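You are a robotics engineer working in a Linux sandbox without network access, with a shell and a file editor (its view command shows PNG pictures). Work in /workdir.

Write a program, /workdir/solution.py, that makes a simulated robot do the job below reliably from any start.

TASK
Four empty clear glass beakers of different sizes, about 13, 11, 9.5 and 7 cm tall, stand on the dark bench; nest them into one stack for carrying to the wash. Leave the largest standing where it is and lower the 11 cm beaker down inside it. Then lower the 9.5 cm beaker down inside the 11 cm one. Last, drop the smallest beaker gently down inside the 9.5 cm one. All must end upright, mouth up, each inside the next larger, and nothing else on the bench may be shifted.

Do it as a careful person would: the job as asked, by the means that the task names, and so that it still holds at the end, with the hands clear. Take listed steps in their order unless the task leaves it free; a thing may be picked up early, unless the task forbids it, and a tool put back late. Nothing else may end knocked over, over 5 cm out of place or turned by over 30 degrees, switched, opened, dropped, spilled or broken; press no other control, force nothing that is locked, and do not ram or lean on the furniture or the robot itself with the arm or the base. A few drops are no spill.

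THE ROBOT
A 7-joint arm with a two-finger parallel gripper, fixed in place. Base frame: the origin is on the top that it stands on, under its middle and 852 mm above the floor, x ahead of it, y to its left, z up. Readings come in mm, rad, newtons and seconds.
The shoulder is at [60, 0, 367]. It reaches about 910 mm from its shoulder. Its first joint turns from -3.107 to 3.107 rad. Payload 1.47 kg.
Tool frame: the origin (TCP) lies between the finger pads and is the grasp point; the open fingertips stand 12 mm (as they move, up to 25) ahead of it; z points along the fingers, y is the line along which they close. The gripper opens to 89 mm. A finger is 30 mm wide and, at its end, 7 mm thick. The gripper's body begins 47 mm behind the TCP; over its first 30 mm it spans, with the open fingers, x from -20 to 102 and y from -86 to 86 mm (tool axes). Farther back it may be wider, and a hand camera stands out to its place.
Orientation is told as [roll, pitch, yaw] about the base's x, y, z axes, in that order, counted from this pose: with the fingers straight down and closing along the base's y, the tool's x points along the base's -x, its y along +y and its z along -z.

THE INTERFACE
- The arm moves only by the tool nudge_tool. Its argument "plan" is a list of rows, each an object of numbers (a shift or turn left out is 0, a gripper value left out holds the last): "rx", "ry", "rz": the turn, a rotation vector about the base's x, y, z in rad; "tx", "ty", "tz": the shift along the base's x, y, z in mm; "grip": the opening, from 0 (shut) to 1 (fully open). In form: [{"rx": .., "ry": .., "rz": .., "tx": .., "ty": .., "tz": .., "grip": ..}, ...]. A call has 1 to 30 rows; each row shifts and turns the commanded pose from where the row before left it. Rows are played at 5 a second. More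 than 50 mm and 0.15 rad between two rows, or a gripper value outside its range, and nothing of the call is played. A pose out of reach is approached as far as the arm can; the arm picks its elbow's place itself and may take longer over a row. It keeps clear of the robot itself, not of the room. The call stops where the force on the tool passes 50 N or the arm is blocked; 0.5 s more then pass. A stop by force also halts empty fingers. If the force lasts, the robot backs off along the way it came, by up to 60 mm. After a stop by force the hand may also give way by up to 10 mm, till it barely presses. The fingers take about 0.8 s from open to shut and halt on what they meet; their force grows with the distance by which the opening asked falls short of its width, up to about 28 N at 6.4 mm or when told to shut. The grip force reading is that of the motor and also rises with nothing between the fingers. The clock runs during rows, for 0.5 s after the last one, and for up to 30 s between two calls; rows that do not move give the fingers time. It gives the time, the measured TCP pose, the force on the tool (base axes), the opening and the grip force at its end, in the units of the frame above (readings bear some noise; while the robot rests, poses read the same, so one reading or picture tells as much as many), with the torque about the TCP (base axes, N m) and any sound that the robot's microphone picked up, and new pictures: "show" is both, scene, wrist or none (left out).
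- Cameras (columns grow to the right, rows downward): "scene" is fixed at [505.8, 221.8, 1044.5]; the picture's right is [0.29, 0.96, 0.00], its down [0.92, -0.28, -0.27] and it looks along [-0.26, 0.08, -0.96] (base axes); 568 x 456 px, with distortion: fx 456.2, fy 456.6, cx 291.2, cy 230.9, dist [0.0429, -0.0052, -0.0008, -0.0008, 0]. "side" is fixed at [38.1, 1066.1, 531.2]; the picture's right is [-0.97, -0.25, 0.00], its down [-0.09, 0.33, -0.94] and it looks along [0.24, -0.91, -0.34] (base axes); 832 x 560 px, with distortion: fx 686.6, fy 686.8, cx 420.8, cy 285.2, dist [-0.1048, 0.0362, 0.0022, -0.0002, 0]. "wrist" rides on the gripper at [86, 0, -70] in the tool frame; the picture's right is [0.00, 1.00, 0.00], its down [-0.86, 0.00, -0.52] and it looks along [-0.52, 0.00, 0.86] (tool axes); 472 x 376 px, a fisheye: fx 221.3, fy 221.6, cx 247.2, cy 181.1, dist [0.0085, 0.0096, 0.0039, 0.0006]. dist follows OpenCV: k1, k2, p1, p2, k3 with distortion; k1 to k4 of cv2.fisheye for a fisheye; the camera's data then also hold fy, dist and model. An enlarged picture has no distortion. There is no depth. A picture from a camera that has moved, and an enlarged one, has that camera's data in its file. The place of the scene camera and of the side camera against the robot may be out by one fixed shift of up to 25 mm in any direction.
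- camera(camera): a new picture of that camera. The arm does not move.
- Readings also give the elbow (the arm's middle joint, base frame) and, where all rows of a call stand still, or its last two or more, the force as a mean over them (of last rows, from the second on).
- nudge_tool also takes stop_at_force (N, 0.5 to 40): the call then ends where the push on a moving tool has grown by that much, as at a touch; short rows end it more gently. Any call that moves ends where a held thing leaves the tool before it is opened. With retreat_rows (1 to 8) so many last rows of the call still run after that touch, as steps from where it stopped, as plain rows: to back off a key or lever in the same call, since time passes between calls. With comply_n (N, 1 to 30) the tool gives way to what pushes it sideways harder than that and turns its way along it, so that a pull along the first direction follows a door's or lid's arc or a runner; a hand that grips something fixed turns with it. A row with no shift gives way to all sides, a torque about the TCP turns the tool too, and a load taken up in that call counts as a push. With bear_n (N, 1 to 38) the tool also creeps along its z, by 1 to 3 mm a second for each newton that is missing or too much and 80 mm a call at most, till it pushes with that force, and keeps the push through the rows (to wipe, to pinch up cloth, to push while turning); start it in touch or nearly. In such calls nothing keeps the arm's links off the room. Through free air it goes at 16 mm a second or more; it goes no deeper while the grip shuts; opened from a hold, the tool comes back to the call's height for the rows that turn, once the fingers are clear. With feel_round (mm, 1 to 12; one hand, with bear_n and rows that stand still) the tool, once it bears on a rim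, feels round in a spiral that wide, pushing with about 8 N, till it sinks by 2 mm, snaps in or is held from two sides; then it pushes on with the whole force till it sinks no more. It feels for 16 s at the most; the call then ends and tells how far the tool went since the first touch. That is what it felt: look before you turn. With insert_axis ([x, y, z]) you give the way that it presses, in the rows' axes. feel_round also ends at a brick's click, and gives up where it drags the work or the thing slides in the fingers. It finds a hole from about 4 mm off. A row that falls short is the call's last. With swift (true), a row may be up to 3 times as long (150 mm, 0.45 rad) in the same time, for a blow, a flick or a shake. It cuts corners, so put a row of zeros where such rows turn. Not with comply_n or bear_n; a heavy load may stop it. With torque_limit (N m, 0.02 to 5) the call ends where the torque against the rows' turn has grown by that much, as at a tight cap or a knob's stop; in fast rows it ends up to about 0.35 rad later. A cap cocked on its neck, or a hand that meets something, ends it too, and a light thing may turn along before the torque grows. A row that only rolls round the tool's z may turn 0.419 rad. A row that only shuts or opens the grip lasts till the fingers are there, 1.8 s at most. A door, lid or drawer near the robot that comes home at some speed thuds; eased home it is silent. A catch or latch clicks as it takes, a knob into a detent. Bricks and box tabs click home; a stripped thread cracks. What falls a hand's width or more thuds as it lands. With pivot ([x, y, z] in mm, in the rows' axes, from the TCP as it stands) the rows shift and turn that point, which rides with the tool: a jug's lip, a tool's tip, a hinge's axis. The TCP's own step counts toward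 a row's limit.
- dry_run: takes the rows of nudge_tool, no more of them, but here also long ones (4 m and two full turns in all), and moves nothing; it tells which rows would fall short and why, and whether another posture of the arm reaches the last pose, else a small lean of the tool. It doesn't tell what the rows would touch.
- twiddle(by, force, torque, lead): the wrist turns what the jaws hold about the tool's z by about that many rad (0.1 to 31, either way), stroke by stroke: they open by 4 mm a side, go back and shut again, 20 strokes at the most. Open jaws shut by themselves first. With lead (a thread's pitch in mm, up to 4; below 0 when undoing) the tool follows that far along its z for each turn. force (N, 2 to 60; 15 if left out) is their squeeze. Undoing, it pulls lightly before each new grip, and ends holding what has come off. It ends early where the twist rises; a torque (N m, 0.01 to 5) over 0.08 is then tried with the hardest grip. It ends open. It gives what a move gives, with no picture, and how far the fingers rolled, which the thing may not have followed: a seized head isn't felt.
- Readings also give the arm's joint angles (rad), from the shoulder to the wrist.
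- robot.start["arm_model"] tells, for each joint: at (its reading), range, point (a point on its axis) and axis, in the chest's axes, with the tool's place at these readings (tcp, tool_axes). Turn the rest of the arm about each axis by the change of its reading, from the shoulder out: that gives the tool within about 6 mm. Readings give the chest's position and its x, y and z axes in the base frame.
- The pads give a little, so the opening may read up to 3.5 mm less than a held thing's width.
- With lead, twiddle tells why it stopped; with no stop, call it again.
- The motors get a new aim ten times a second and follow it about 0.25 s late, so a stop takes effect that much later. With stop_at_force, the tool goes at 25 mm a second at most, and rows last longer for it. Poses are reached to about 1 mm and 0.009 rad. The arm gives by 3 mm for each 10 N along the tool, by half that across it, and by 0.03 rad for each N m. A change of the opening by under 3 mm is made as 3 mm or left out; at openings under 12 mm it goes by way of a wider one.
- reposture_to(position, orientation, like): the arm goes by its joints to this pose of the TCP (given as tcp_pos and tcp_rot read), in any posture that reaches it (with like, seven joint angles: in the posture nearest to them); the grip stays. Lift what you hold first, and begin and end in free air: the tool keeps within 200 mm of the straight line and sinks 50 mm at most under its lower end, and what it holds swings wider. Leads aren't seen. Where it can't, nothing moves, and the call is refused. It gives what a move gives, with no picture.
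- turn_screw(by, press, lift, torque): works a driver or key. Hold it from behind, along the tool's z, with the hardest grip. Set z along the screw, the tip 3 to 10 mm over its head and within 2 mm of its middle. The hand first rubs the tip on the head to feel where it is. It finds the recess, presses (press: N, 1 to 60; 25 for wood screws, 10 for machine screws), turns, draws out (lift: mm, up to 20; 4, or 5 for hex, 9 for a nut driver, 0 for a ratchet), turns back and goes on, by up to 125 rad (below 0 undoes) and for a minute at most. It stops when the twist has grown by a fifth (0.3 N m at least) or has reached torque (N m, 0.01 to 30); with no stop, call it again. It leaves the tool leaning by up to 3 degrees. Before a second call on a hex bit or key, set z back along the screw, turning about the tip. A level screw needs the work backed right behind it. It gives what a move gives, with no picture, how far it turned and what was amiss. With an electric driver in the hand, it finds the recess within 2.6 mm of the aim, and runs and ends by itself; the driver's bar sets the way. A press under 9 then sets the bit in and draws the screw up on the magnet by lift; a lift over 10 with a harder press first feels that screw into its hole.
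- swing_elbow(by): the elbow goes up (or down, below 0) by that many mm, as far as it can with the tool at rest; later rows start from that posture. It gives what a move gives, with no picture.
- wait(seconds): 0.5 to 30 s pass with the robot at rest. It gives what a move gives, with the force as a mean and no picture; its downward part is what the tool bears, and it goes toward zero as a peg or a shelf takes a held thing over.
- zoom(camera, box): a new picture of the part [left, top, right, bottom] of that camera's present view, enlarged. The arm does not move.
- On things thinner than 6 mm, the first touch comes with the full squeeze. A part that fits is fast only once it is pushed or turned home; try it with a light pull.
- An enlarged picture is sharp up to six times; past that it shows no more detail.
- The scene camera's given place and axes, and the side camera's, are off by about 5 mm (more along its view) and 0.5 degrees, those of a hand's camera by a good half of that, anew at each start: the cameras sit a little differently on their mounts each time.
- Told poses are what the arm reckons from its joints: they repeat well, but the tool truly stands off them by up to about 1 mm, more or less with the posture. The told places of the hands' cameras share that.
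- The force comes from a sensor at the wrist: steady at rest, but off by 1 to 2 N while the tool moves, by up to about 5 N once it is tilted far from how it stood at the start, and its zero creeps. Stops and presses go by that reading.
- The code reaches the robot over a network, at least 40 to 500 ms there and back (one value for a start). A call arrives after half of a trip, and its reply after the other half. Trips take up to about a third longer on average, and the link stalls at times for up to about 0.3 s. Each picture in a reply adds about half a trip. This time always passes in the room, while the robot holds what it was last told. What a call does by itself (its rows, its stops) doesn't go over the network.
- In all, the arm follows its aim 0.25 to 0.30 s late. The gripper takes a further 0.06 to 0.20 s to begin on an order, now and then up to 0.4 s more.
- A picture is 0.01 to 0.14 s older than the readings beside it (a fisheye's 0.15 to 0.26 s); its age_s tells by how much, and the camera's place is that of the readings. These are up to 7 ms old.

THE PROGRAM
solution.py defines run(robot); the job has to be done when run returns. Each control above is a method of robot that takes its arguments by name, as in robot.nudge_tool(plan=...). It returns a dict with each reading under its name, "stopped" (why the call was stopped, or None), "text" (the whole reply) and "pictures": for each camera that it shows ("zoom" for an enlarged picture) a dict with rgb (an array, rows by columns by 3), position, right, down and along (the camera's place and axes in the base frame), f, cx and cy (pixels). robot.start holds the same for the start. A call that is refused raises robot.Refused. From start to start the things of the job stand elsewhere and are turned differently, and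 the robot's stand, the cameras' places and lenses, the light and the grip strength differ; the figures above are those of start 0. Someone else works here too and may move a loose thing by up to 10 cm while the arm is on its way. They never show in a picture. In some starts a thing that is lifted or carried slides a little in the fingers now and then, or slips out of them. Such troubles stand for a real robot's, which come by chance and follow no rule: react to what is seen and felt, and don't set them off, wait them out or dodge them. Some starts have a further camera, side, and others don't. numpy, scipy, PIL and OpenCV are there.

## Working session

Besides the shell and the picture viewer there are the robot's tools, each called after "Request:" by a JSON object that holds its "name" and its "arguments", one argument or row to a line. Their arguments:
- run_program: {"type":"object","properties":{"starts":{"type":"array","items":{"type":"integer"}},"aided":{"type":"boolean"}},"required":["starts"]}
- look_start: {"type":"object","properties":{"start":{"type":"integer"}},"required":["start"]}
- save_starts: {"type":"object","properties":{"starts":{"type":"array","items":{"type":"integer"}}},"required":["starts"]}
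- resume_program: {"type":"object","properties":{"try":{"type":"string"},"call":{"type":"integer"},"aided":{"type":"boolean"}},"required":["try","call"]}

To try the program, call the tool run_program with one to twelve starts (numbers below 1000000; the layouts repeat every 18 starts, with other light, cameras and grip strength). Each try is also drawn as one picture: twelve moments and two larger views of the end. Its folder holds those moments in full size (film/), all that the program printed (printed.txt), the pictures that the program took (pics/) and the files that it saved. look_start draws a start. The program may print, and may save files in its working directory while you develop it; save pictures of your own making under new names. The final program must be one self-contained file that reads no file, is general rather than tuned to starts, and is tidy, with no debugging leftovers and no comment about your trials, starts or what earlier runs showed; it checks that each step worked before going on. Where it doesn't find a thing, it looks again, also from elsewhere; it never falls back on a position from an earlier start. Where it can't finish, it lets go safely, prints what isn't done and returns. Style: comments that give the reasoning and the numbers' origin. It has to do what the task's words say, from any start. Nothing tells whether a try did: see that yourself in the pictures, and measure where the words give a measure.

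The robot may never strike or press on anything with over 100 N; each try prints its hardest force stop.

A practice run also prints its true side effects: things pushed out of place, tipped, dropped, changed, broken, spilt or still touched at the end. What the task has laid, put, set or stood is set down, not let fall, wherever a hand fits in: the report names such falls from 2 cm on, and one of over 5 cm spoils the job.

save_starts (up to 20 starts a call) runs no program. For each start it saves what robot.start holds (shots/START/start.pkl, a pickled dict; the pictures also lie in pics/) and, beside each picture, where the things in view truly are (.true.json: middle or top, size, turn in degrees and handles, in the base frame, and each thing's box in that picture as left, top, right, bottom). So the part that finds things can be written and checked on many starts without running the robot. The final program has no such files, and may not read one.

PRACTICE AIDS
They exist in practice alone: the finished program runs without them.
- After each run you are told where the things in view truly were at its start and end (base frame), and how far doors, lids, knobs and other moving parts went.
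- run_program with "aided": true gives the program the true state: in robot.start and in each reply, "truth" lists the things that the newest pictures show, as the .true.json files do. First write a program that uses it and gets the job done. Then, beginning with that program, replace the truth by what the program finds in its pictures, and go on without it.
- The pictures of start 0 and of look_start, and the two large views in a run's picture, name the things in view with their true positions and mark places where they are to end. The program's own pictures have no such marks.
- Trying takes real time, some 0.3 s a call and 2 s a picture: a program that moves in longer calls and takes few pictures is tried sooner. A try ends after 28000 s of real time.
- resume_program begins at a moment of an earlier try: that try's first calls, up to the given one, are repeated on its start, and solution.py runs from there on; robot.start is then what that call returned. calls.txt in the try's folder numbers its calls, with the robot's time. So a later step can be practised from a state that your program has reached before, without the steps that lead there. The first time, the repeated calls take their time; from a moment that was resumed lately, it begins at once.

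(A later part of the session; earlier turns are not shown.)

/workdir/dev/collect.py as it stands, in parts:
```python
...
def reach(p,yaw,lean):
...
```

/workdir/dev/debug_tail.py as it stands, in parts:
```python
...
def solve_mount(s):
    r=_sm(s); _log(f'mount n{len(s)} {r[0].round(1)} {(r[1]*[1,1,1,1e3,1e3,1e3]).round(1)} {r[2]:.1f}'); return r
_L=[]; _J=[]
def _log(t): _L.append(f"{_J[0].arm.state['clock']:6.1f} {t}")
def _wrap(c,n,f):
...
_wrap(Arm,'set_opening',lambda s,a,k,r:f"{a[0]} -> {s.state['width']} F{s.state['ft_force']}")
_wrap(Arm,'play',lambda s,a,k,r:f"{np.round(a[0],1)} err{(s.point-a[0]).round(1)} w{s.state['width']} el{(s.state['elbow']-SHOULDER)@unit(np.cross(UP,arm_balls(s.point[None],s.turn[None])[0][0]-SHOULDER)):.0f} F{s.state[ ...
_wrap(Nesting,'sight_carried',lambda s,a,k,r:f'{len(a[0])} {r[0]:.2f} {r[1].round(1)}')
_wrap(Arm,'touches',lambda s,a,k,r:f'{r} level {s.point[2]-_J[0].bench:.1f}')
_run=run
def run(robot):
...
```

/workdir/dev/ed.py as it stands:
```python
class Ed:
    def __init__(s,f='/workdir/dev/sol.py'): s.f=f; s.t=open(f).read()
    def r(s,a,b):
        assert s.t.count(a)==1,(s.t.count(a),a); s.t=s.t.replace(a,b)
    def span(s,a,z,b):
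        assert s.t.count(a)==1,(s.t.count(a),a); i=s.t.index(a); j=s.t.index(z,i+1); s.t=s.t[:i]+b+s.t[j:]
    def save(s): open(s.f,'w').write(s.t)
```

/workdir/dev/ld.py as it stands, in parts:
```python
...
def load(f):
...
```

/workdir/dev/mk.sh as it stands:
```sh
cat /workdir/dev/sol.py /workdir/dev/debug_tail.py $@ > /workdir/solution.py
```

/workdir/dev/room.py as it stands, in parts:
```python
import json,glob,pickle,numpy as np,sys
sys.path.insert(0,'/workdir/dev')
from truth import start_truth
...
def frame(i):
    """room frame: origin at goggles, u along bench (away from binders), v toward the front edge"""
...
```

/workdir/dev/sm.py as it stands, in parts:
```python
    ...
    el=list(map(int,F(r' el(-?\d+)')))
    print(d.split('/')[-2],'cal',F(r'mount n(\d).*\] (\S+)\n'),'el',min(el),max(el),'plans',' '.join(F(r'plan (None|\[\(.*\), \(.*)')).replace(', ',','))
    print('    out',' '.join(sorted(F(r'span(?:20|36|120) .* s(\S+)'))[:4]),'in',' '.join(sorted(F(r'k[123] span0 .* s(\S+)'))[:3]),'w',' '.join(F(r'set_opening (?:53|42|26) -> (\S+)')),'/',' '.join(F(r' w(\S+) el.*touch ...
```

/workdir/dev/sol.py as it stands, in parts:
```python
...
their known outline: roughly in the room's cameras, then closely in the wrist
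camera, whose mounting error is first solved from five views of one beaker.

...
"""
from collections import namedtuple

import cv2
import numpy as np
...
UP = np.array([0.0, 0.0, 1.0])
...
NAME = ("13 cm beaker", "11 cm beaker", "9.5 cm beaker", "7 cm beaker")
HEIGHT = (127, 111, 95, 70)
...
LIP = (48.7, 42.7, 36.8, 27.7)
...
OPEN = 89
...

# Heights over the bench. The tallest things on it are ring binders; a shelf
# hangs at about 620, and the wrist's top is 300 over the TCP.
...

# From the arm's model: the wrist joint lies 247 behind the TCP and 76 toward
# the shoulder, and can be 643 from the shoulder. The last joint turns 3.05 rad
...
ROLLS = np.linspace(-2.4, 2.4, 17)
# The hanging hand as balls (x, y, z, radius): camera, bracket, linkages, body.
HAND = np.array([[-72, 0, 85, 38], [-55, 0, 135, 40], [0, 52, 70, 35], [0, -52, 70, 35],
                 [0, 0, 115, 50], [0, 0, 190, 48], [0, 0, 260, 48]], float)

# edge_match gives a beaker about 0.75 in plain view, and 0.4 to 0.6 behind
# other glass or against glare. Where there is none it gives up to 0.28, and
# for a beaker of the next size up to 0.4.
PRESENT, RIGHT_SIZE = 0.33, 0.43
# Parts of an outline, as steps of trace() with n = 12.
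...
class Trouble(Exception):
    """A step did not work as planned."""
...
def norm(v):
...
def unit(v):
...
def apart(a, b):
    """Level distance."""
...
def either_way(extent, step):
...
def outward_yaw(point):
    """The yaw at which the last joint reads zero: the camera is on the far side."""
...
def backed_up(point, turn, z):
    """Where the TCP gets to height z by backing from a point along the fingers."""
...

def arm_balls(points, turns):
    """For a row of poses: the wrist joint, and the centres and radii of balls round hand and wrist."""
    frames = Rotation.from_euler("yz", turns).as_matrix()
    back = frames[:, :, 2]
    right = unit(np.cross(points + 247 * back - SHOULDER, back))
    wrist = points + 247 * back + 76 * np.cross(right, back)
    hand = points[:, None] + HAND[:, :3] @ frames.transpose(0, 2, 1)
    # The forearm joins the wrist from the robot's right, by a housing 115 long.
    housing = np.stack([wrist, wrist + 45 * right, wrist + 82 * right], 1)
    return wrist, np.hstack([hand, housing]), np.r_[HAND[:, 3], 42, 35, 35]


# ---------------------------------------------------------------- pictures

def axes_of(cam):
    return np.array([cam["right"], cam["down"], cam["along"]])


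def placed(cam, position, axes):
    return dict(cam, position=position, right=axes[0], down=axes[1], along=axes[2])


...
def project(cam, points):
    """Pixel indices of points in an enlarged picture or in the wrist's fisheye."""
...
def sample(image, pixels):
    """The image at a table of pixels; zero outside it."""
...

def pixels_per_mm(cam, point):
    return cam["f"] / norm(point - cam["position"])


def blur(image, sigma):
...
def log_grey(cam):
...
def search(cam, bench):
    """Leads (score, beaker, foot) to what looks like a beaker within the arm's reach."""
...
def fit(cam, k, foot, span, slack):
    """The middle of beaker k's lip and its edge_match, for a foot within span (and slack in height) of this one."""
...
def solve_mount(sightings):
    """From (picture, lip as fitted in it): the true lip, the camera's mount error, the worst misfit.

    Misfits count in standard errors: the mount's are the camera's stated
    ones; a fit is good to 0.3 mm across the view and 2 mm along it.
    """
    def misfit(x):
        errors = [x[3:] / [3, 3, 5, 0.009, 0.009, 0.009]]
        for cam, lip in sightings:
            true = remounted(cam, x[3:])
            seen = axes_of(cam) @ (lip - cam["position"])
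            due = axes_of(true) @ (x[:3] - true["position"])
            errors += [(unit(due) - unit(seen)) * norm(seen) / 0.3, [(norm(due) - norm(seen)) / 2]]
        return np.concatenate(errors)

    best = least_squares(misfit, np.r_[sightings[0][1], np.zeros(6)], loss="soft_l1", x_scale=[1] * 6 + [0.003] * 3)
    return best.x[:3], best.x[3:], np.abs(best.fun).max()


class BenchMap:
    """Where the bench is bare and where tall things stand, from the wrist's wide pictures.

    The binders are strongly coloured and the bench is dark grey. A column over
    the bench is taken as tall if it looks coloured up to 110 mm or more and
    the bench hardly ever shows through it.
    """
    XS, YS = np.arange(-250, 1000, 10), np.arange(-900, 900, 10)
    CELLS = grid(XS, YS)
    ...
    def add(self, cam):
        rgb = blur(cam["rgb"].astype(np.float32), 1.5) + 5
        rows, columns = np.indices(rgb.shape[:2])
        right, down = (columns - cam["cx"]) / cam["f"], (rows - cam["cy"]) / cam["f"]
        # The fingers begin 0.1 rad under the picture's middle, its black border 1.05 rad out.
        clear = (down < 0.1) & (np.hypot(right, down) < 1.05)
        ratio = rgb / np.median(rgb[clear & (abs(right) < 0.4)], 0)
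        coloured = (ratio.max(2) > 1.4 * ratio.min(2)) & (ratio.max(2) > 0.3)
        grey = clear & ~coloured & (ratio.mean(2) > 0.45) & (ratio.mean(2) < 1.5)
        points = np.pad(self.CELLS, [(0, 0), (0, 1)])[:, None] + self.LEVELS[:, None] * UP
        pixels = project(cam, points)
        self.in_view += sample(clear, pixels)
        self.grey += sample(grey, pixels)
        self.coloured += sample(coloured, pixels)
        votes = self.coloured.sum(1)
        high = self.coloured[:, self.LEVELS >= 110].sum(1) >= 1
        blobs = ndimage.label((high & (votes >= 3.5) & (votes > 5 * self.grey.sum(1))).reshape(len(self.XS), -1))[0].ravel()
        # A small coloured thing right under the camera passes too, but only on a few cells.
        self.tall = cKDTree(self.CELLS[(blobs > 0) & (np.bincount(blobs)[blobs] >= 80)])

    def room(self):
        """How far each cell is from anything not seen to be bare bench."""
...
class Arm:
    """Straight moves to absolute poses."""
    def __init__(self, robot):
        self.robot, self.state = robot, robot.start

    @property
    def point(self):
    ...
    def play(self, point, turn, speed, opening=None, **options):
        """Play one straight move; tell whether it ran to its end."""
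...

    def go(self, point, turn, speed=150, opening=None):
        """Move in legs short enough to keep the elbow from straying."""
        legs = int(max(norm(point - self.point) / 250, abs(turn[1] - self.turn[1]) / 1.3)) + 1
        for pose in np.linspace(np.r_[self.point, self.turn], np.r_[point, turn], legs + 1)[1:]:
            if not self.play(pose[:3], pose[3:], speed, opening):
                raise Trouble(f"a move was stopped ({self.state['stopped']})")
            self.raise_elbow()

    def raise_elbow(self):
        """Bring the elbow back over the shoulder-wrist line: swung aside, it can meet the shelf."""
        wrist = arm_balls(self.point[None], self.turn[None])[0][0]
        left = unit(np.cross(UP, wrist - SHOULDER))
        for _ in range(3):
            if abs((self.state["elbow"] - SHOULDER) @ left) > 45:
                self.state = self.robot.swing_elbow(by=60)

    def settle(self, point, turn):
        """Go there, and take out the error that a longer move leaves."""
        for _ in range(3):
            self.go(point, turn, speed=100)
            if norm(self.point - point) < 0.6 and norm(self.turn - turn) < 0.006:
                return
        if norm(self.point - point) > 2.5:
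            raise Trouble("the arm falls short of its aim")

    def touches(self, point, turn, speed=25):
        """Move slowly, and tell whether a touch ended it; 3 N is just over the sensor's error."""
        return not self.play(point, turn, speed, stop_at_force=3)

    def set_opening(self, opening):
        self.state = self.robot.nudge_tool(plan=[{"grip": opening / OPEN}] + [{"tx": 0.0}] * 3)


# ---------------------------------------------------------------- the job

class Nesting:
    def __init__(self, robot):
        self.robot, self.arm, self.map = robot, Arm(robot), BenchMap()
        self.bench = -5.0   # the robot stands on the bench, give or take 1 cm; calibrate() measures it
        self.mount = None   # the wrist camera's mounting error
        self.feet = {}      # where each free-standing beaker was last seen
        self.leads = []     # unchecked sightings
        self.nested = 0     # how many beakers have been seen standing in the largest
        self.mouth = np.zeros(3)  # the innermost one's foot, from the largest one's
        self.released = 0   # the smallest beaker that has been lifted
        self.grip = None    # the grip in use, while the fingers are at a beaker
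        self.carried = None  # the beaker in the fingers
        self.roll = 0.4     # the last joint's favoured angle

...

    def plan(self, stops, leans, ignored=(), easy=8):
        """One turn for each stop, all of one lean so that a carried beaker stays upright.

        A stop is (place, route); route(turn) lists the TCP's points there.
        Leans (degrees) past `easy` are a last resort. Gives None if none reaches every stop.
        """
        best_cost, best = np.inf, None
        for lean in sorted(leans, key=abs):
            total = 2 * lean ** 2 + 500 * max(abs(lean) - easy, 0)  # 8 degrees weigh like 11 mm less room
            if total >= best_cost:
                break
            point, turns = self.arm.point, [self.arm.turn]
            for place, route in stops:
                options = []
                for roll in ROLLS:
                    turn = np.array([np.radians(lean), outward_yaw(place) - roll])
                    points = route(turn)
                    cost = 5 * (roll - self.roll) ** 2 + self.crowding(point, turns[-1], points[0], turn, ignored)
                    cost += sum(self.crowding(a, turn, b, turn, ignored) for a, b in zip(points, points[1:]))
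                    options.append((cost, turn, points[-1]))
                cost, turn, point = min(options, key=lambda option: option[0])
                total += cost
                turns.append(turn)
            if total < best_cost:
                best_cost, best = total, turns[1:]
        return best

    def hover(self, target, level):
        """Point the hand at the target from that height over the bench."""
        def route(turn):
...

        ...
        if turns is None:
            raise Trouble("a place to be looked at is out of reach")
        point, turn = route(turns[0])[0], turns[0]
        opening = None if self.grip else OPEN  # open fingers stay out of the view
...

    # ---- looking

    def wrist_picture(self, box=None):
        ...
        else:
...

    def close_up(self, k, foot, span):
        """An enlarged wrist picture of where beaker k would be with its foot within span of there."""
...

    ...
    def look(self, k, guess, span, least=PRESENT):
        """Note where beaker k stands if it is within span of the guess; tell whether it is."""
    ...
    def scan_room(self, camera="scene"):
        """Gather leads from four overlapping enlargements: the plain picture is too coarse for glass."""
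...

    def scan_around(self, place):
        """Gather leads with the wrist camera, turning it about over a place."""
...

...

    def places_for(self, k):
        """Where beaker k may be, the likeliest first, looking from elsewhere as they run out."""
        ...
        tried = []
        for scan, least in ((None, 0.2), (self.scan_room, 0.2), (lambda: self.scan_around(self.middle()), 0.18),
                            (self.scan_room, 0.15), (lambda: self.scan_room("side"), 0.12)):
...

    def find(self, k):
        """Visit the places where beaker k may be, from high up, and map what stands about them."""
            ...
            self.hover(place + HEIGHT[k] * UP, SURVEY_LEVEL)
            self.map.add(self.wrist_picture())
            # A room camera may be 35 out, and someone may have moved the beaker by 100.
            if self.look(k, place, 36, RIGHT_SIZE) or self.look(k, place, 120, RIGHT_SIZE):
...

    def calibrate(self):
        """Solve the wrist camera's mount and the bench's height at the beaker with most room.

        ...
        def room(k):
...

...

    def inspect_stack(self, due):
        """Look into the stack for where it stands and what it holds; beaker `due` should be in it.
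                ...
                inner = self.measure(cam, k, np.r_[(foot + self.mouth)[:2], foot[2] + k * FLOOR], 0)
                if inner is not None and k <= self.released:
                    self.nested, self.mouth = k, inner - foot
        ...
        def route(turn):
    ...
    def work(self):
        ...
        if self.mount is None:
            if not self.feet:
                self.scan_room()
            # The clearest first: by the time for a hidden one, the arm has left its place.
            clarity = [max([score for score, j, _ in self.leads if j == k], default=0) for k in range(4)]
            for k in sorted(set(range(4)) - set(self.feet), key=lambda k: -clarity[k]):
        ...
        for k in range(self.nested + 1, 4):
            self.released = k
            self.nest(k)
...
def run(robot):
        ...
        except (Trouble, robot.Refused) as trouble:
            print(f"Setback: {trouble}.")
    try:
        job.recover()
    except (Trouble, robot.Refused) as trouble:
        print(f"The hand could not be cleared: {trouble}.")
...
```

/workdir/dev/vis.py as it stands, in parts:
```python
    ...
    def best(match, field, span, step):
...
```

Request:
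{"name": "run_program", "arguments": {
  "starts": [34],
  "aided": true
}}

```text
start 34: the program ran to its end; ended at 33 s after 13 calls; force stops 1, the hardest at 92 N; side effects: none; picture: runs/018_start34/film.png
truly, at the start (base frame, mm): glass beaker middle [542.0, 285.0, 49.0], turned -162.0 degrees; beaker top [319.0, 304.0, -3.0], turned -143.0 degrees; dirty glass beaker middle [364.0, 126.0, 41.0], turned 154.0 degrees; beaker top [542.0, 285.0, -3.0], turned -162.0 degrees; glass beaker middle [494.0, 387.0, 28.0], turned -29.0 degrees; dirty beaker top [364.0, 126.0, -3.0], turned 154.0 degrees; ring binder middle [446.0, -108.0, 152.0], turned -135.0 degrees; ring binder middle [386.0, -168.0, 152.0], turned -135.0 degrees; ring binder middle [325.0, -228.0, 152.0], turned -135.0 degrees; ring binder middle [265.0, -288.0, 152.0], turned -135.0 degrees; pen middle [538.0, 12.0, -2.0], turned -45.0 degrees; glass beaker middle [319.0, 304.0, 57.0], turned -143.0 degrees
truly, at the end (base frame, mm): glass beaker middle [542.0, 285.0, 49.0], turned -162.0 degrees; beaker top [319.0, 304.0, -3.0], turned -143.0 degrees; dirty glass beaker middle [364.0, 126.0, 41.0], turned 154.0 degrees; beaker top [542.0, 285.0, -3.0], turned -162.0 degrees; glass beaker middle [494.0, 387.0, 28.0], turned -29.0 degrees; dirty beaker top [364.0, 126.0, -3.0], turned 154.0 degrees; glass beaker middle [319.0, 304.0, 57.0], turned -143.0 degrees; safety goggles middle [687.0, 118.0, 31.0], turned -135.0 degrees; ring binder middle [446.0, -111.0, 152.0], turned -135.0 degrees; pen middle [538.0, 12.0, -2.0], turned -45.0 degrees; ring binder middle [386.0, -168.0, 152.0], turned -135.0 degrees; rubber stamp middle [628.0, 454.0, 32.0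], turned -135.0 degrees
truly, parts that move: stapler arm turns from 0 (shut) to 9 (open) degrees: -0 at the start, -0 to -0 on the way, -0 at the end
start 0.0 [392.0, -7.7, 356.3] [1.69, 1.15, -2.2, 2.34, 0.83, 1.67, 2.31] el 258 
out 3.1 [299.3, 280.6, 356.2] [2.06, 1.66, -2.3, 2.17, 1.19, 2.21, 2.93] el 259 
refused it found no way there; nothing moved
clock: 3.1
tcp_pos: [299.3, 280.6, 356.2]
tcp_rot: [-0.002, -0.002, 0.002]
ft_force: [-0.2, 0.1, -0.2]
wrist_torque: [-0.02, -0.02, 0.0]
width: 88.8
grip_force: 0.1
joint angles: [2.056, 1.658, -2.295, 2.168, 1.187, 2.208, 2.932]
elbow: [-42.8, 279.1, 376.0]
joints allow a turn about the tool's z of: [0.175, 0.0]
chest position: [0.0, 0.1, 367.2]
chest axes: [[1.0, 0.0, 0.0], [0.0, 1.0, 0.0], [0.0, 0.0, 1.0]]
refused it found no way there; nothing moved
move 10.6 [299.4, 280.2, 289.0] [2.08, 1.87, -2.21, 2.31, 1.36, 2.24, -0.76] el 256 
 rep 13.2 [261.5, 95.7, 256.9] [1.53, 0.93, -1.65, 2.32, 0.72, 2.1, -0.92] el 182 the force on the tool passed its limit at 92 N (the readings are from after the stop); the commanded pose is now the measured one
move 16.2 [174.3, 293.9, 283.5] [2.13, 2.06, -2.38, 2.33, 1.29, 2.68, -1.05] el 207 
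refused it found no way there; nothing moved
move 19.5 [300.9, 549.4, 248.9] [1.94, 1.68, -2.03, 1.48, 1.73, 2.02, -0.34] el 173 
 rep 23.1 [300.9, 549.1, 249.2] [1.17, 0.51, -0.01, 1.57, 0.01, 1.06, 0.29] el 1 
move 27.1 [479.4, 400.5, 251.0] [1.23, 0.55, -0.46, 1.58, -0.06, 1.15, 1.88] el 42 
 rep 28.6 [479.5, 400.5, 251.4] [0.96, 0.52, -0.11, 1.57, -0.25, 1.17, 2.0] el 6 
move 31.6 [449.7, 199.1, 250.4] [0.58, -0.01, -0.11, 2.28, 0.0, 0.86, 0.3] el 0 
 rep 32.8 [449.8, 199.5, 250.2] [0.58, -0.01, -0.11, 2.28, 0.0, 0.86, 0.3] el 0
```

```bash
cd /workdir && python - <<'E'
import cv2,numpy as np
ims=[cv2.imread(f'runs/017_start49/pics/{n:03d}_zoom.png') for n in (31,34,38,42,44)]
cv2.imwrite('/tmp/a.png',np.hstack([cv2.resize(cv2.convertScaleAbs(i,alpha=1.5),(int(280*i.shape[1]/i.shape[0]),280),interpolation=cv2.INTER_AREA) for i in ims]))
E
```

```text
(no output)
```

View /tmp/a.png

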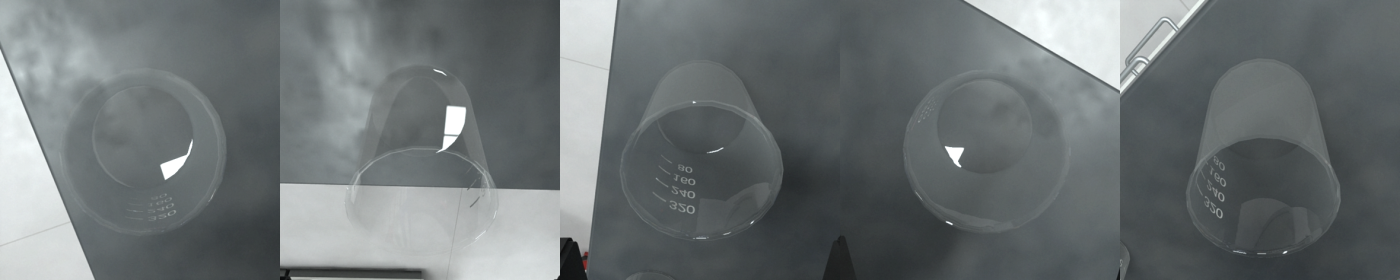

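```bash
cd /workdir && cp dev/sol.py dev/sol_v2.py && cat > /tmp/e1.py <<'E'
import sys; sys.path.insert(0,'/workdir/dev')
from ed import Ed
e=Ed()
e.span('# Heights over the bench. The tallest','# From the arm\'s model','''# The tallest things on the bench are ring binders. A shelf hangs 628 over it, from
# 500 behind its front edge on; it is taken as larger, since the elbow strays a little.
TALL_TOP = 320
SHELF_LEVEL, SHELF_DEPTH = 613, 460
SURVEY_LEVEL = 295  # TCP over the bench: the camera passes over the binders, the hand under the shelf
HOVER_LEVEL = 180   # TCP over the bench: the fingertips pass 28 over the largest beaker
LIFT = 150          # a carried beaker passes 23 over the largest

''')
e.span('# From the arm\'s model','# The hanging hand','''# From the arm's model: the wrist joint can be 643 from the shoulder, and the last
# joint turns 3.05 rad either way. Both limits are used with a margin.
SHOULDER = np.array([60.0, 0.0, 367.0])
WRIST_REACH = 635
ROLLS = np.linspace(-2.4, 2.4, 17)
''')
e.r('''[0, 0, 260, 48]], float)
''','''[0, 0, 260, 48]], float)
# The forearm likewise: behind the wrist joint, to the right along that joint's
# axis, to the right along the elbow's, radius.
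FOREARM = np.array([[0, 0, 0, 42], [0, 45, 0, 35], [0, 82, 0, 35], [60, 60, 0, 30],
                    [150, 0, 0, 44], [245, 0, 75, 40], [320, 0, 75, 40]], float)
''')
e.span('def arm_balls(','# ---------------------------------------------------------------- pictures','''def arm_balls(points, turns):
    """For a row of poses, with the elbow uppermost: the wrist joint, and the balls' centres and radii.

    From the arm's model: the wrist joint lies 247 behind the TCP and 76 toward the shoulder.
    It is 351 from the elbow, which is 298 from the shoulder and 0.22 rad under the forearm's axis.
    """
    frames = Rotation.from_euler("yz", turns).as_matrix()
    back, along = frames[:, :, 2], (points - SHOULDER) * [1, 1, 0]
    for _ in range(3):  # the wrist's place and the forearm's direction depend on each other
        wrist_axis = unit(np.cross(along, back))
        wrist = points + 247 * back + 76 * np.cross(wrist_axis, back)
        out, span = unit(wrist - SHOULDER), norm(wrist - SHOULDER)[:, None]
        elbow_axis = unit(np.cross(out, UP))
        dip = 0.22 + np.arccos(np.minimum((span ** 2 + 351 ** 2 - 298 ** 2) / (2 * 351 * span), 1))
        along = np.cos(dip) * out + np.sin(dip) * np.cross(out, elbow_axis)
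    hand = points[:, None] + HAND[:, :3] @ frames.transpose(0, 2, 1)
    forearm = wrist[:, None] + FOREARM[:, :3] @ np.stack([-along, wrist_axis, elbow_axis], 1)
    return wrist, np.hstack([hand, forearm]), np.r_[HAND[:, 3], FOREARM[:, 3]]


''')
e.r('''class BenchMap:''','''class FrontEdge:
    """The bench's front edge: the longest straight step from dark to light that passes near the robot."""
    INWARD = Rotation.from_euler("z", np.arange(0, 360, 2)[:, None], degrees=True).apply([1, 0, 0])
    OFFSETS = np.arange(60, 440, 10)  # from the shoulder, which stands in front of the shelf

    def __init__(self):
        self.votes = np.zeros((len(self.INWARD), len(self.OFFSETS)))
        self.inward = self.offset = None

    def add(self, cam):
        nearest = SHOULDER * [1, 1, 0] - self.OFFSETS[:, None] * self.INWARD[:, None]
        along = either_way(1100, 30)[:, None] * np.cross(UP, self.INWARD)[:, None]
        points = nearest[:, :, None] + along[:, None]
        grey = np.pad(np.where(past_fingers(cam), blur(log_grey(cam), 1), np.nan), 1, constant_values=np.nan)
        grey = sample(grey, project(cam, np.vstack(points)) + 1).reshape(points.shape[:3])
        grey[grey == 0] = np.nan
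        for n in (1, 2):  # the floor is about twice as bright; where no step shows, that speaks against a line
            step = grey[:, 2 * n:] - grey[:, :-2 * n]
            self.votes[:, n:-n] += np.nansum(np.clip(step, 0, 0.6) - 0.15, 2)
        i, j = np.unravel_index(self.votes.argmax(), self.votes.shape)
        self.inward, self.offset = self.INWARD[i], self.OFFSETS[j]

    def depth(self, points):
        """How far points lie behind the edge."""
        return (points - SHOULDER) @ self.inward + self.offset


class BenchMap:''')
e.r('''def pixels_per_mm(''','''def past_fingers(cam):
    """Which pixels show the room. The fisheye has fingers from 0.1 rad under its middle, and ends 1.05 rad out."""
    rows, columns = np.indices(cam["rgb"].shape[:2])
    right, down = (columns - cam["cx"]) / cam["f"], (rows - cam["cy"]) / cam["f"]
    return (down < 0.1) & (np.hypot(right, down) < 1.05) | (cam.get("model") != "fisheye")


def pixels_per_mm(''')
e.span('''        rows, columns = np.indices(rgb.shape[:2])''','''        coloured = (ratio.max''','''        clear = past_fingers(cam)
        central = abs(np.arange(rgb.shape[1]) - cam["cx"]) < 0.4 * cam["f"]
        ratio = rgb / np.median(rgb[clear & central], 0)
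''')
e.save()
E
python /tmp/e1.py && cat > dev/te.py <<'E'
import sys,time; sys.path.insert(0,'/workdir/dev')
from sol import *
from room import *
import os
for i in sorted(map(int,os.listdir('/workdir/shots'))):
    s=pickle.load(open(f'/workdir/shots/{i}/start.pkl','rb')); E=FrontEdge(); out=[]
    for n in('scene','wrist'):
        t=time.time(); E.add(s['pictures'][n]); v=E.votes.max(1); b=v.argmax(); far=abs((np.arange(180)-b+90)%180-90)>10
        out.append(f'{n} {(2*b-90+180)%360-180} {E.offset} {v[b]:.0f}/{v[far].max():.0f}')
    F=frame(i); cam=s['pictures']['scene']; aim=cam["position"] - np.multiply(cam["along"], cam["position"][2] / cam["along"][2])
    print(i,*out,'aim',round(E.depth(aim)),round((aim-SHOULDER)@np.cross(E.inward,UP)),F and (round(np.degrees(np.arctan2(F[1][0,1],F[1][0,0]))),round(575-F[1][1]@(SHOULDER[:2]-F[0]))) or '')
print(time.time()-t)
E
python dev/te.py
```

```text
0 scene -138 240 19/7 wrist -138 250 31/7 aim 132 -329 
1 scene 46 380 20/15 wrist -136 260 31/16 aim 197 -698 
2 scene -138 260 17/7 wrist -138 260 29/7 aim 266 -307 (42, 250)
3 scene 46 320 25/13 wrist -134 220 26/23 aim 228 -504 
4 scene -138 220 26/1 wrist -138 220 26/3 aim 210 -503 (42, 207)
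5 scene 40 400 16/15 wrist -140 200 19/17 aim 143 -289 
6 scene -134 210 19/8 wrist -134 210 38/6 aim 194 -366 
7 scene -138 270 25/9 wrist -138 270 45/7 aim 184 -234 
8 scene -180 130 38/27 wrist 0 280 41/34 aim 138 405 
9 scene -136 250 17/4 wrist -136 250 34/15 aim 304 -400 
10 scene -132 220 21/8 wrist -132 230 40/8 aim 161 -331 
11 scene -134 240 33/4 wrist -134 240 34/6 aim 219 -358 
12 scene -132 200 9/4 wrist -132 200 26/3 aim 214 -492 
13 scene -128 190 18/7 wrist -130 200 31/7 aim 239 -184 (50, 202)
14 scene 42 380 31/22 wrist -138 270 39/32 aim 253 -412 
15 scene -134 240 21/4 wrist -134 250 34/4 aim 181 -473 
16 scene -138 240 11/6 wrist -138 240 12/5 aim 342 -312 (45, 215)
17 scene -174 260 30/2 wrist -174 260 46/2 aim 144 -359 
18 scene -138 250 15/13 wrist -138 250 31/12 aim 333 -195 
19 scene -136 270 18/5 wrist -136 270 34/5 aim 325 -416 (45, 250)
20 scene -140 270 17/4 wrist -140 270 31/4 aim 273 -310 
21 scene -136 220 23/4 wrist -134 210 34/8 aim 254 -536 
22 scene -138 200 23/5 wrist -138 210 40/5 aim 258 -346 
23 scene -140 220 16/8 wrist -140 210 30/8 aim 228 -242 
24 scene -134 210 14/5 wrist -136 230 24/7 aim 99 -275 
25 scene -138 260 23/8 wrist -138 260 37/7 aim 279 -231 (42, 256)
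26 scene 0 270 28/10 wrist 0 280 39/11 aim 188 379 (180, 277)
27 scene 46 380 33/23 wrist -136 240 31/29 aim 223 -363 (44, 247)
28 scene -134 240 18/5 wrist -132 220 34/5 aim 184 -337 
29 scene -134 270 18/5 wrist -134 270 36/4 aim 280 -340 
30 scene -132 200 16/7 wrist -134 220 36/8 aim 173 -376 
31 scene -130 200 14/7 wrist -132 220 27/7 aim 66 -241 
32 scene -138 260 29/27 wrist -138 260 46/22 aim 199 -509 
33 scene -134 260 23/6 wrist -134 260 36/15 aim 271 -525 
34 scene 112 120 8/8 wrist -46 180 16/15 aim 522 -2 
35 scene -178 190 14/6 wrist -178 190 19/6 aim 324 -274 (5, 163)
0.046398162841796875
```

```bash
cd /workdir && cat > /tmp/e2.py <<'E'
import sys; sys.path.insert(0,'/workdir/dev')
from ed import Ed
e=Ed()
e.span('class FrontEdge:','class BenchMap:','''class FrontEdge:
    """The bench's front edge: the straight step from dark to light on which the pictures agree best."""
    INWARD = Rotation.from_euler("z", np.arange(0, 360, 2)[:, None], degrees=True).apply([1, 0, 0])
    OFFSETS = np.arange(60, 420, 10)  # from the shoulder, which stands in front of the shelf

    def __init__(self, pictures):
        cam = pictures["scene"]
        aim = cam["position"] - np.multiply(cam["along"], cam["position"][2] / cam["along"][2])
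        # The scene camera is aimed at the work, which lies along the bench from the robot.
        self.to_work = unit((aim - SHOULDER) * [1, 1, 0])
        self.votes = np.zeros((len(self.INWARD), len(self.OFFSETS)))
        self.votes[abs(self.INWARD @ self.to_work) > 0.65] = -np.inf
        self.inward = self.offset = None
        for cam in pictures.values():
            self.add(cam)

    def add(self, cam):
        nearest = SHOULDER * [1, 1, 0] - self.OFFSETS[:, None] * self.INWARD[:, None]
        along = either_way(1100, 30)[:, None] * np.cross(UP, self.INWARD)[:, None]
        points = nearest[:, :, None] + along[:, None]
        pixels = project(cam, np.vstack(points))
        grey = np.where(sample(past_fingers(cam), pixels) > 0.99, sample(blur(log_grey(cam), 1), pixels), np.nan)
        grey = grey.reshape(points.shape[:3])
        for n in (1, 2):  # the floor is over twice as bright; where no step shows, that speaks against a line
            step = grey[:, 2 * n:] - grey[:, :-2 * n]
            self.votes[:, n:-n] += np.nansum(np.clip(step, 0, 0.6) - 0.15, 2)
        i, j = np.unravel_index(self.votes.argmax(), self.votes.shape)
        self.inward, self.offset = self.INWARD[i], self.OFFSETS[j]

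    def depth(self, points):
        """How far points lie behind the edge."""
        return (points - SHOULDER) @ self.inward + self.offset

    def ahead(self, distance):
        """The place (x, y) that far along the bench from the shoulder."""
        along = np.cross(UP, self.inward)
        return (SHOULDER + distance * along * np.sign(along @ self.to_work))[:2]


''')
e.span('''    def go(self, point, turn''','''    def settle(''','''    def go(self, point, turn, speed=150, opening=None):
        """Move in legs short enough to keep the elbow from straying."""
        far = apart(point, self.point) > 40
        legs = int(norm(point - self.point) / 220) + 1
        for pose in np.linspace(np.r_[self.point, self.turn], np.r_[point, turn], legs + 1)[1:]:
            self.leg(pose[:3], pose[3:], speed, opening)
            if far:
                self.straighten()

    def leg(self, point, turn, speed=150, opening=None):
        """Move through what should be free air; back off if it is not."""
        start = np.r_[self.point, self.turn]
        if not self.play(point, turn, speed, opening):
            reason, here = self.state["stopped"], np.r_[self.point, self.turn]
            if "blocked" in reason or "force" in reason:
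                self.bumps += 1
                pose = here + (start - here) * min(1, 60 / (norm((start - here)[:3]) + 1e-9))
                self.play(pose[:3], pose[3:], speed=60)
            raise Trouble(f"a move was stopped ({reason})")

    def straighten(self):
        """Bring the arm back into one upright plane: swung aside, the elbow can meet the shelf.

        Sideways moves twist the upper arm (joint 3), which swings the elbow out once the
        arm stretches. Only a small twist is undone by the joints: more would swing the tool.
        """
        wrist = arm_balls(self.point[None], self.turn[None])[0][0]
        left = unit(np.cross(UP, wrist - SHOULDER))
        for _ in range(6):
            if abs((self.state["elbow"] - SHOULDER) @ left) > 60:
                self.state = self.robot.swing_elbow(by=100)
        q = self.state["joint angles"]
        if 0.2 < abs(q[2]) < 0.8:
            like = [outward_yaw(wrist) - np.pi, q[1] * np.cos(q[2]), 0, q[3], q[4] + q[1] * np.sin(q[2]), *q[5:]]
            with suppress(self.robot.Refused):
                self.state = self.robot.reposture_to(position=self.state["tcp_pos"], orientation=self.state["tcp_rot"],
                                                     like=np.array(like).tolist())

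''')
e.r('from collections import namedtuple\n','from collections import namedtuple\nfrom contextlib import suppress\n')
e.r('''        self.robot, self.state = robot, robot.start
''','''        self.robot, self.state = robot, robot.start
        self.bumps = 0  # how often something unforeseen was in the way
''')
e.span('''        self.robot, self.arm, self.map =''','''    def plan(self''','''        self.robot, self.arm = robot, Arm(robot)
        self.edge, self.map = FrontEdge(robot.start["pictures"]), BenchMap()
        self.bench = -5.0         # the robot stands on the bench, give or take 1 cm; calibrate() measures it
        self.mount = None         # the wrist camera's mounting error
        self.feet = {}            # where each free-standing beaker was last seen
        self.leads = []           # unchecked sightings
        self.tried = []           # beakers at which a calibration was begun
        self.nested = 0           # how many beakers have been seen standing in the largest
        self.mouth = np.zeros(3)  # the innermost one's foot, from the largest one's
        self.begun = 0            # the smallest beaker whose turn has come
        self.grip = None          # the grip in use, while the fingers are at a beaker
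        self.carried = None       # the beaker in the fingers
        self.roll = 0.4           # the last joint's favoured angle

    # ---- choosing poses

    def gaps(self, points, turns, ignored=()):
        """For a row of poses, how far each ball round the arm is from the shelf, tall things and beakers."""
        _, centres, radii = arm_balls(points, turns)
        level = centres[..., 2] - self.bench
        things = [(SHELF_DEPTH - 30 * self.arm.bumps - self.edge.depth(centres), SHELF_LEVEL - level),
                  (self.map.tall.query(centres[..., :2])[0], level - TALL_TOP)]
        things += [(apart(centres, foot) - LIP[k], level - HEIGHT[k])
                   for k, foot in self.feet.items() if k not in ignored]
        outside, inside = np.hypot(*np.maximum(things, 0).swapaxes(0, 1)), np.minimum(np.max(things, 1), 0)
        return (outside + inside).min(0) - radii

    def crowding(self, start, start_turn, end, turn, ignored=()):
        """Cost of a straight move for coming within 18 of things; infinite out of reach."""
        points, turns = np.linspace(start, end, 9)[1:], np.linspace(start_turn, turn, 9)[1:]
        stretch = norm(arm_balls(points, turns)[0] - SHOULDER)
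        if stretch[-1] > WRIST_REACH or stretch.max() > WRIST_REACH + 8:
            return np.inf
        intrusion = np.maximum(18 - self.gaps(points, turns, ignored), 0) ** 2
        return (intrusion.max(0) + intrusion[-1]).sum() / 2

''')
e.span('''        point, turn = route(turns[0])[0], turns[0]''','''    # ---- looking''','''        # Open fingers stay out of the view.
        self.arm.go(route(turns[0])[0], turns[0], opening=None if self.grip else OPEN)

    def middle(self):
        """A place amid the work that is well clear of shelf and binders."""
        return np.r_[self.edge.ahead(520), self.bench]

    def leave_start(self):
        """Get clear at the start's height and in its posture; only then raise the elbow, sink and look."""
        place = self.middle()
        turn = np.array([0, outward_yaw(place) - self.roll])
        self.arm.leg(np.r_[place[:2], self.arm.point[2]], turn, opening=OPEN)
        self.arm.go(place + SURVEY_LEVEL * UP, turn)
        self.arm.straighten()
        self.survey()

''')
e.r('''    def close_up(self''','''    def survey(self):
        cam = self.wrist_picture()
        self.edge.add(cam)
        self.map.add(cam)

    def close_up(self''')
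e.r("            self.map.add(self.wrist_picture())\n","            self.survey()\n")
e.span('''    def scan_around(self, place):''','''    def places_for''','''    def scan_around(self):
        """Gather leads with the wrist camera, turning it about over the bench."""
        size = np.tile(self.robot.start["pictures"]["wrist"]["rgb"].shape[1::-1], 2)
        place = self.middle()
        self.hover(place, SURVEY_LEVEL)
        for roll in (2.3, 0.8, -0.8, -2.3):
            self.arm.go(place + SURVEY_LEVEL * UP, [0, outward_yaw(place) - roll])
            for box in ([0.12, 0, 0.6, 0.6], [0.45, 0, 0.93, 0.6]):  # the view past the fingers, in halves
                self.leads += search(self.wrist_picture(size * box), self.bench)

''')
e.r("(lambda: self.scan_around(self.middle()), 0.18)","(self.scan_around, 0.18)")
e.span('''    def calibrate(self):''','''    def inspect_stack''','''    def views_of(self, k):
        """The uncrowded ones of six poses that point the hand at beaker k's mouth.

        Views from all round show the mount's sideways error; leaning ones
        tell its error along the tool from the bench's height.
        """
        lip = self.feet[k] + HEIGHT[k] * UP
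        for roll, lean, higher in ((0.6, 0.3, 50), (1.8, -0.2, 20), (1.8, 0.2, 10),
                                   (0, 0, 0), (-1.8, 0.3, 10), (-0.6, -0.25, 50)):
            turn = [lean, outward_yaw(lip) - roll]
            pose = backed_up(lip, turn, self.bench + HOVER_LEVEL + higher), turn
            if self.crowding(*pose, *pose) < 100:
                yield pose

    def calibrate(self):
        """Solve the wrist camera's mount and the bench's height at the best placed beaker."""
        def drawback(k):
            # Within 180 of the edge, a lip may be seen against the light floor and vanish.
            return (max(180 - self.edge.depth(self.feet[k]), 0) + abs(apart(self.feet[k], SHOULDER) - 480) / 4
                    - 100 * len(list(self.views_of(k))) + 150 * self.tried.count(k))

        k = min(self.feet, key=drawback)
        self.tried.append(k)
        self.hover(self.feet[k] + HEIGHT[k] * UP, HOVER_LEVEL + 50)
        sightings = []
        for pose in self.views_of(k):
            self.arm.go(*pose)
            cam = self.close_up(k, self.feet[k], 20)
            seen, score = fit(cam, k, self.feet[k], 20, 15)
            if score > RIGHT_SIZE:
                sightings.append((cam, seen))
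        while len(sightings) >= 4:
            lip, mount, misfits = solve_mount(sightings)
            if misfits.max() < 3:
                self.mount, self.bench = mount, lip[2] - HEIGHT[k]
                self.feet = {j: np.r_[foot[:2], self.bench] for j, foot in self.feet.items()}
                return
            del sightings[misfits.argmax()]
        self.find(k)
        raise Trouble(f"the views of the {NAME[k]} disagree")

''')
e.r('''the camera's mount error, the worst misfit.''','''the camera's mount error, each picture's misfit.''')
e.r("np.abs(best.fun).max()","np.abs(best.fun[6:]).reshape(-1, 4).max(1)")
e.r("solved from five views","solved from several views")
e.r("k <= self.released","k <= self.begun")
e.r("self.released = k","self.begun = k")
e.r('''            if not self.feet:
                self.scan_room()
''','''            if not self.feet:
                self.scan_room()
                self.leave_start()
''')
e.r('''            print(f"Setback: {trouble}.")
''','''            print(f"Setback: {trouble}.")
        if job.arm.bumps >= 3:  # do not keep running into the same thing
            break
''')
e.save()
d=Ed('/workdir/dev/debug_tail.py')
d.r("{r[2]:.1f}","{r[2].max():.1f}")
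d.r("_run=run","""_wrap(Nesting,'survey',lambda s,a,k,r:f'edge {np.degrees(np.arctan2(s.edge.inward[1],s.edge.inward[0])):.0f} {s.edge.offset}')
_st=Arm.straighten
def _straighten(s):
    q,p,t=s.state['joint angles'][2],s.point,s.state['clock']; _st(s)
    if s.state['clock']!=t: _log(f"straighten q3 {q:.2f} {s.state['joint angles'][2]:.2f} d{norm(s.point-p):.1f} {s.state['stopped'] or ''}")
Arm.straighten=_straighten
_pl=Arm.play
def _play(s,point,turn,*a,**k):
    j=_J[0]; _,c,r=arm_balls(np.linspace(s.point,point,9),np.linspace(s.turn,turn,9))
    s.shelf=(np.hypot(np.maximum(500-j.edge.depth(c),0),np.maximum(628-c[...,2]+j.bench,0))-r).min()
    return _pl(s,point,turn,*a,**k)
Arm.play=_play
_run=run""")
d.r("w{s.state['width']} el","sh{s.shelf:.0f} w{s.state['width']} el")
d.save()
d=Ed('/workdir/dev/sm.py')
d.r("'plans',","'shelf',sorted(map(int,F(r' sh(-?\\d+)')))[:3],'edge',F(r'edge (.*)')[:1]+F(r'edge (.*)')[-1:],'str',len(F('straighten')),max([abs(float(x)) for x in F(r'q3 (\\S+)')]+[0]),'plans',")
d.r(".replace(', ',',')",".replace(', ',',').replace('[(0,0.3),(0,0.3)]','-')")
d.save()
E
python /tmp/e2.py && cat > dev/te.py <<'E'
import sys,time; sys.path.insert(0,'/workdir/dev')
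from sol import *
from room import *
import os
for i in sorted(map(int,os.listdir('/workdir/shots'))):
    s=pickle.load(open(f'/workdir/shots/{i}/start.pkl','rb')); P=s['pictures']; o=[]
    for p in ({n:P[n] for n in('scene','wrist')},P):
        E=FrontEdge(p); a=E.ahead(1)-SHOULDER[:2]; o.append(f"{np.degrees(np.arctan2(a[1],a[0])):.0f}{'R' if a[0]*E.inward[1]-a[1]*E.inward[0]<0 else 'L'}{E.offset}")
    print(i,*o,end=' | ')
E
python dev/te.py; sh dev/mk.sh
```

```text
0 42R250 42R250 | 1 44R260 44R260 | 2 42R260 42R260 | 3 46R220 46R220 | 4 42R220 40R240 | 5 40R200 38R220 | 6 46R210 44R230 | 7 42R270 42R270 | 8 -0L280 -0L280 | 9 44R250 44R250 | 10 48R230 48R230 | 11 46R240 46R240 | 12 48R200 46R230 | 13 50R200 48R220 | 14 42R270 42R270 | 15 46R250 46R250 | 16 42R240 46R250 | 17 6R260 6R260 | 18 42R250 42R250 | 19 44R270 44R270 | 20 40R270 42R260 | 21 46R210 46R210 | 22 42R210 42R210 | 23 40R210 40R210 | 24 44R230 44R230 | 25 42R260 42R260 | 26 -0L280 -0L280 | 27 44R240 46R220 | 28 48R220 48R220 | 29 46R270 46R270 | 30 46R220 46R220 | 31 48R220 48R220 | 32 42R260 42R260 | 33 46R260 46R260 | 34 46R220 44R230 | 35 2R190 2R190 | 
```

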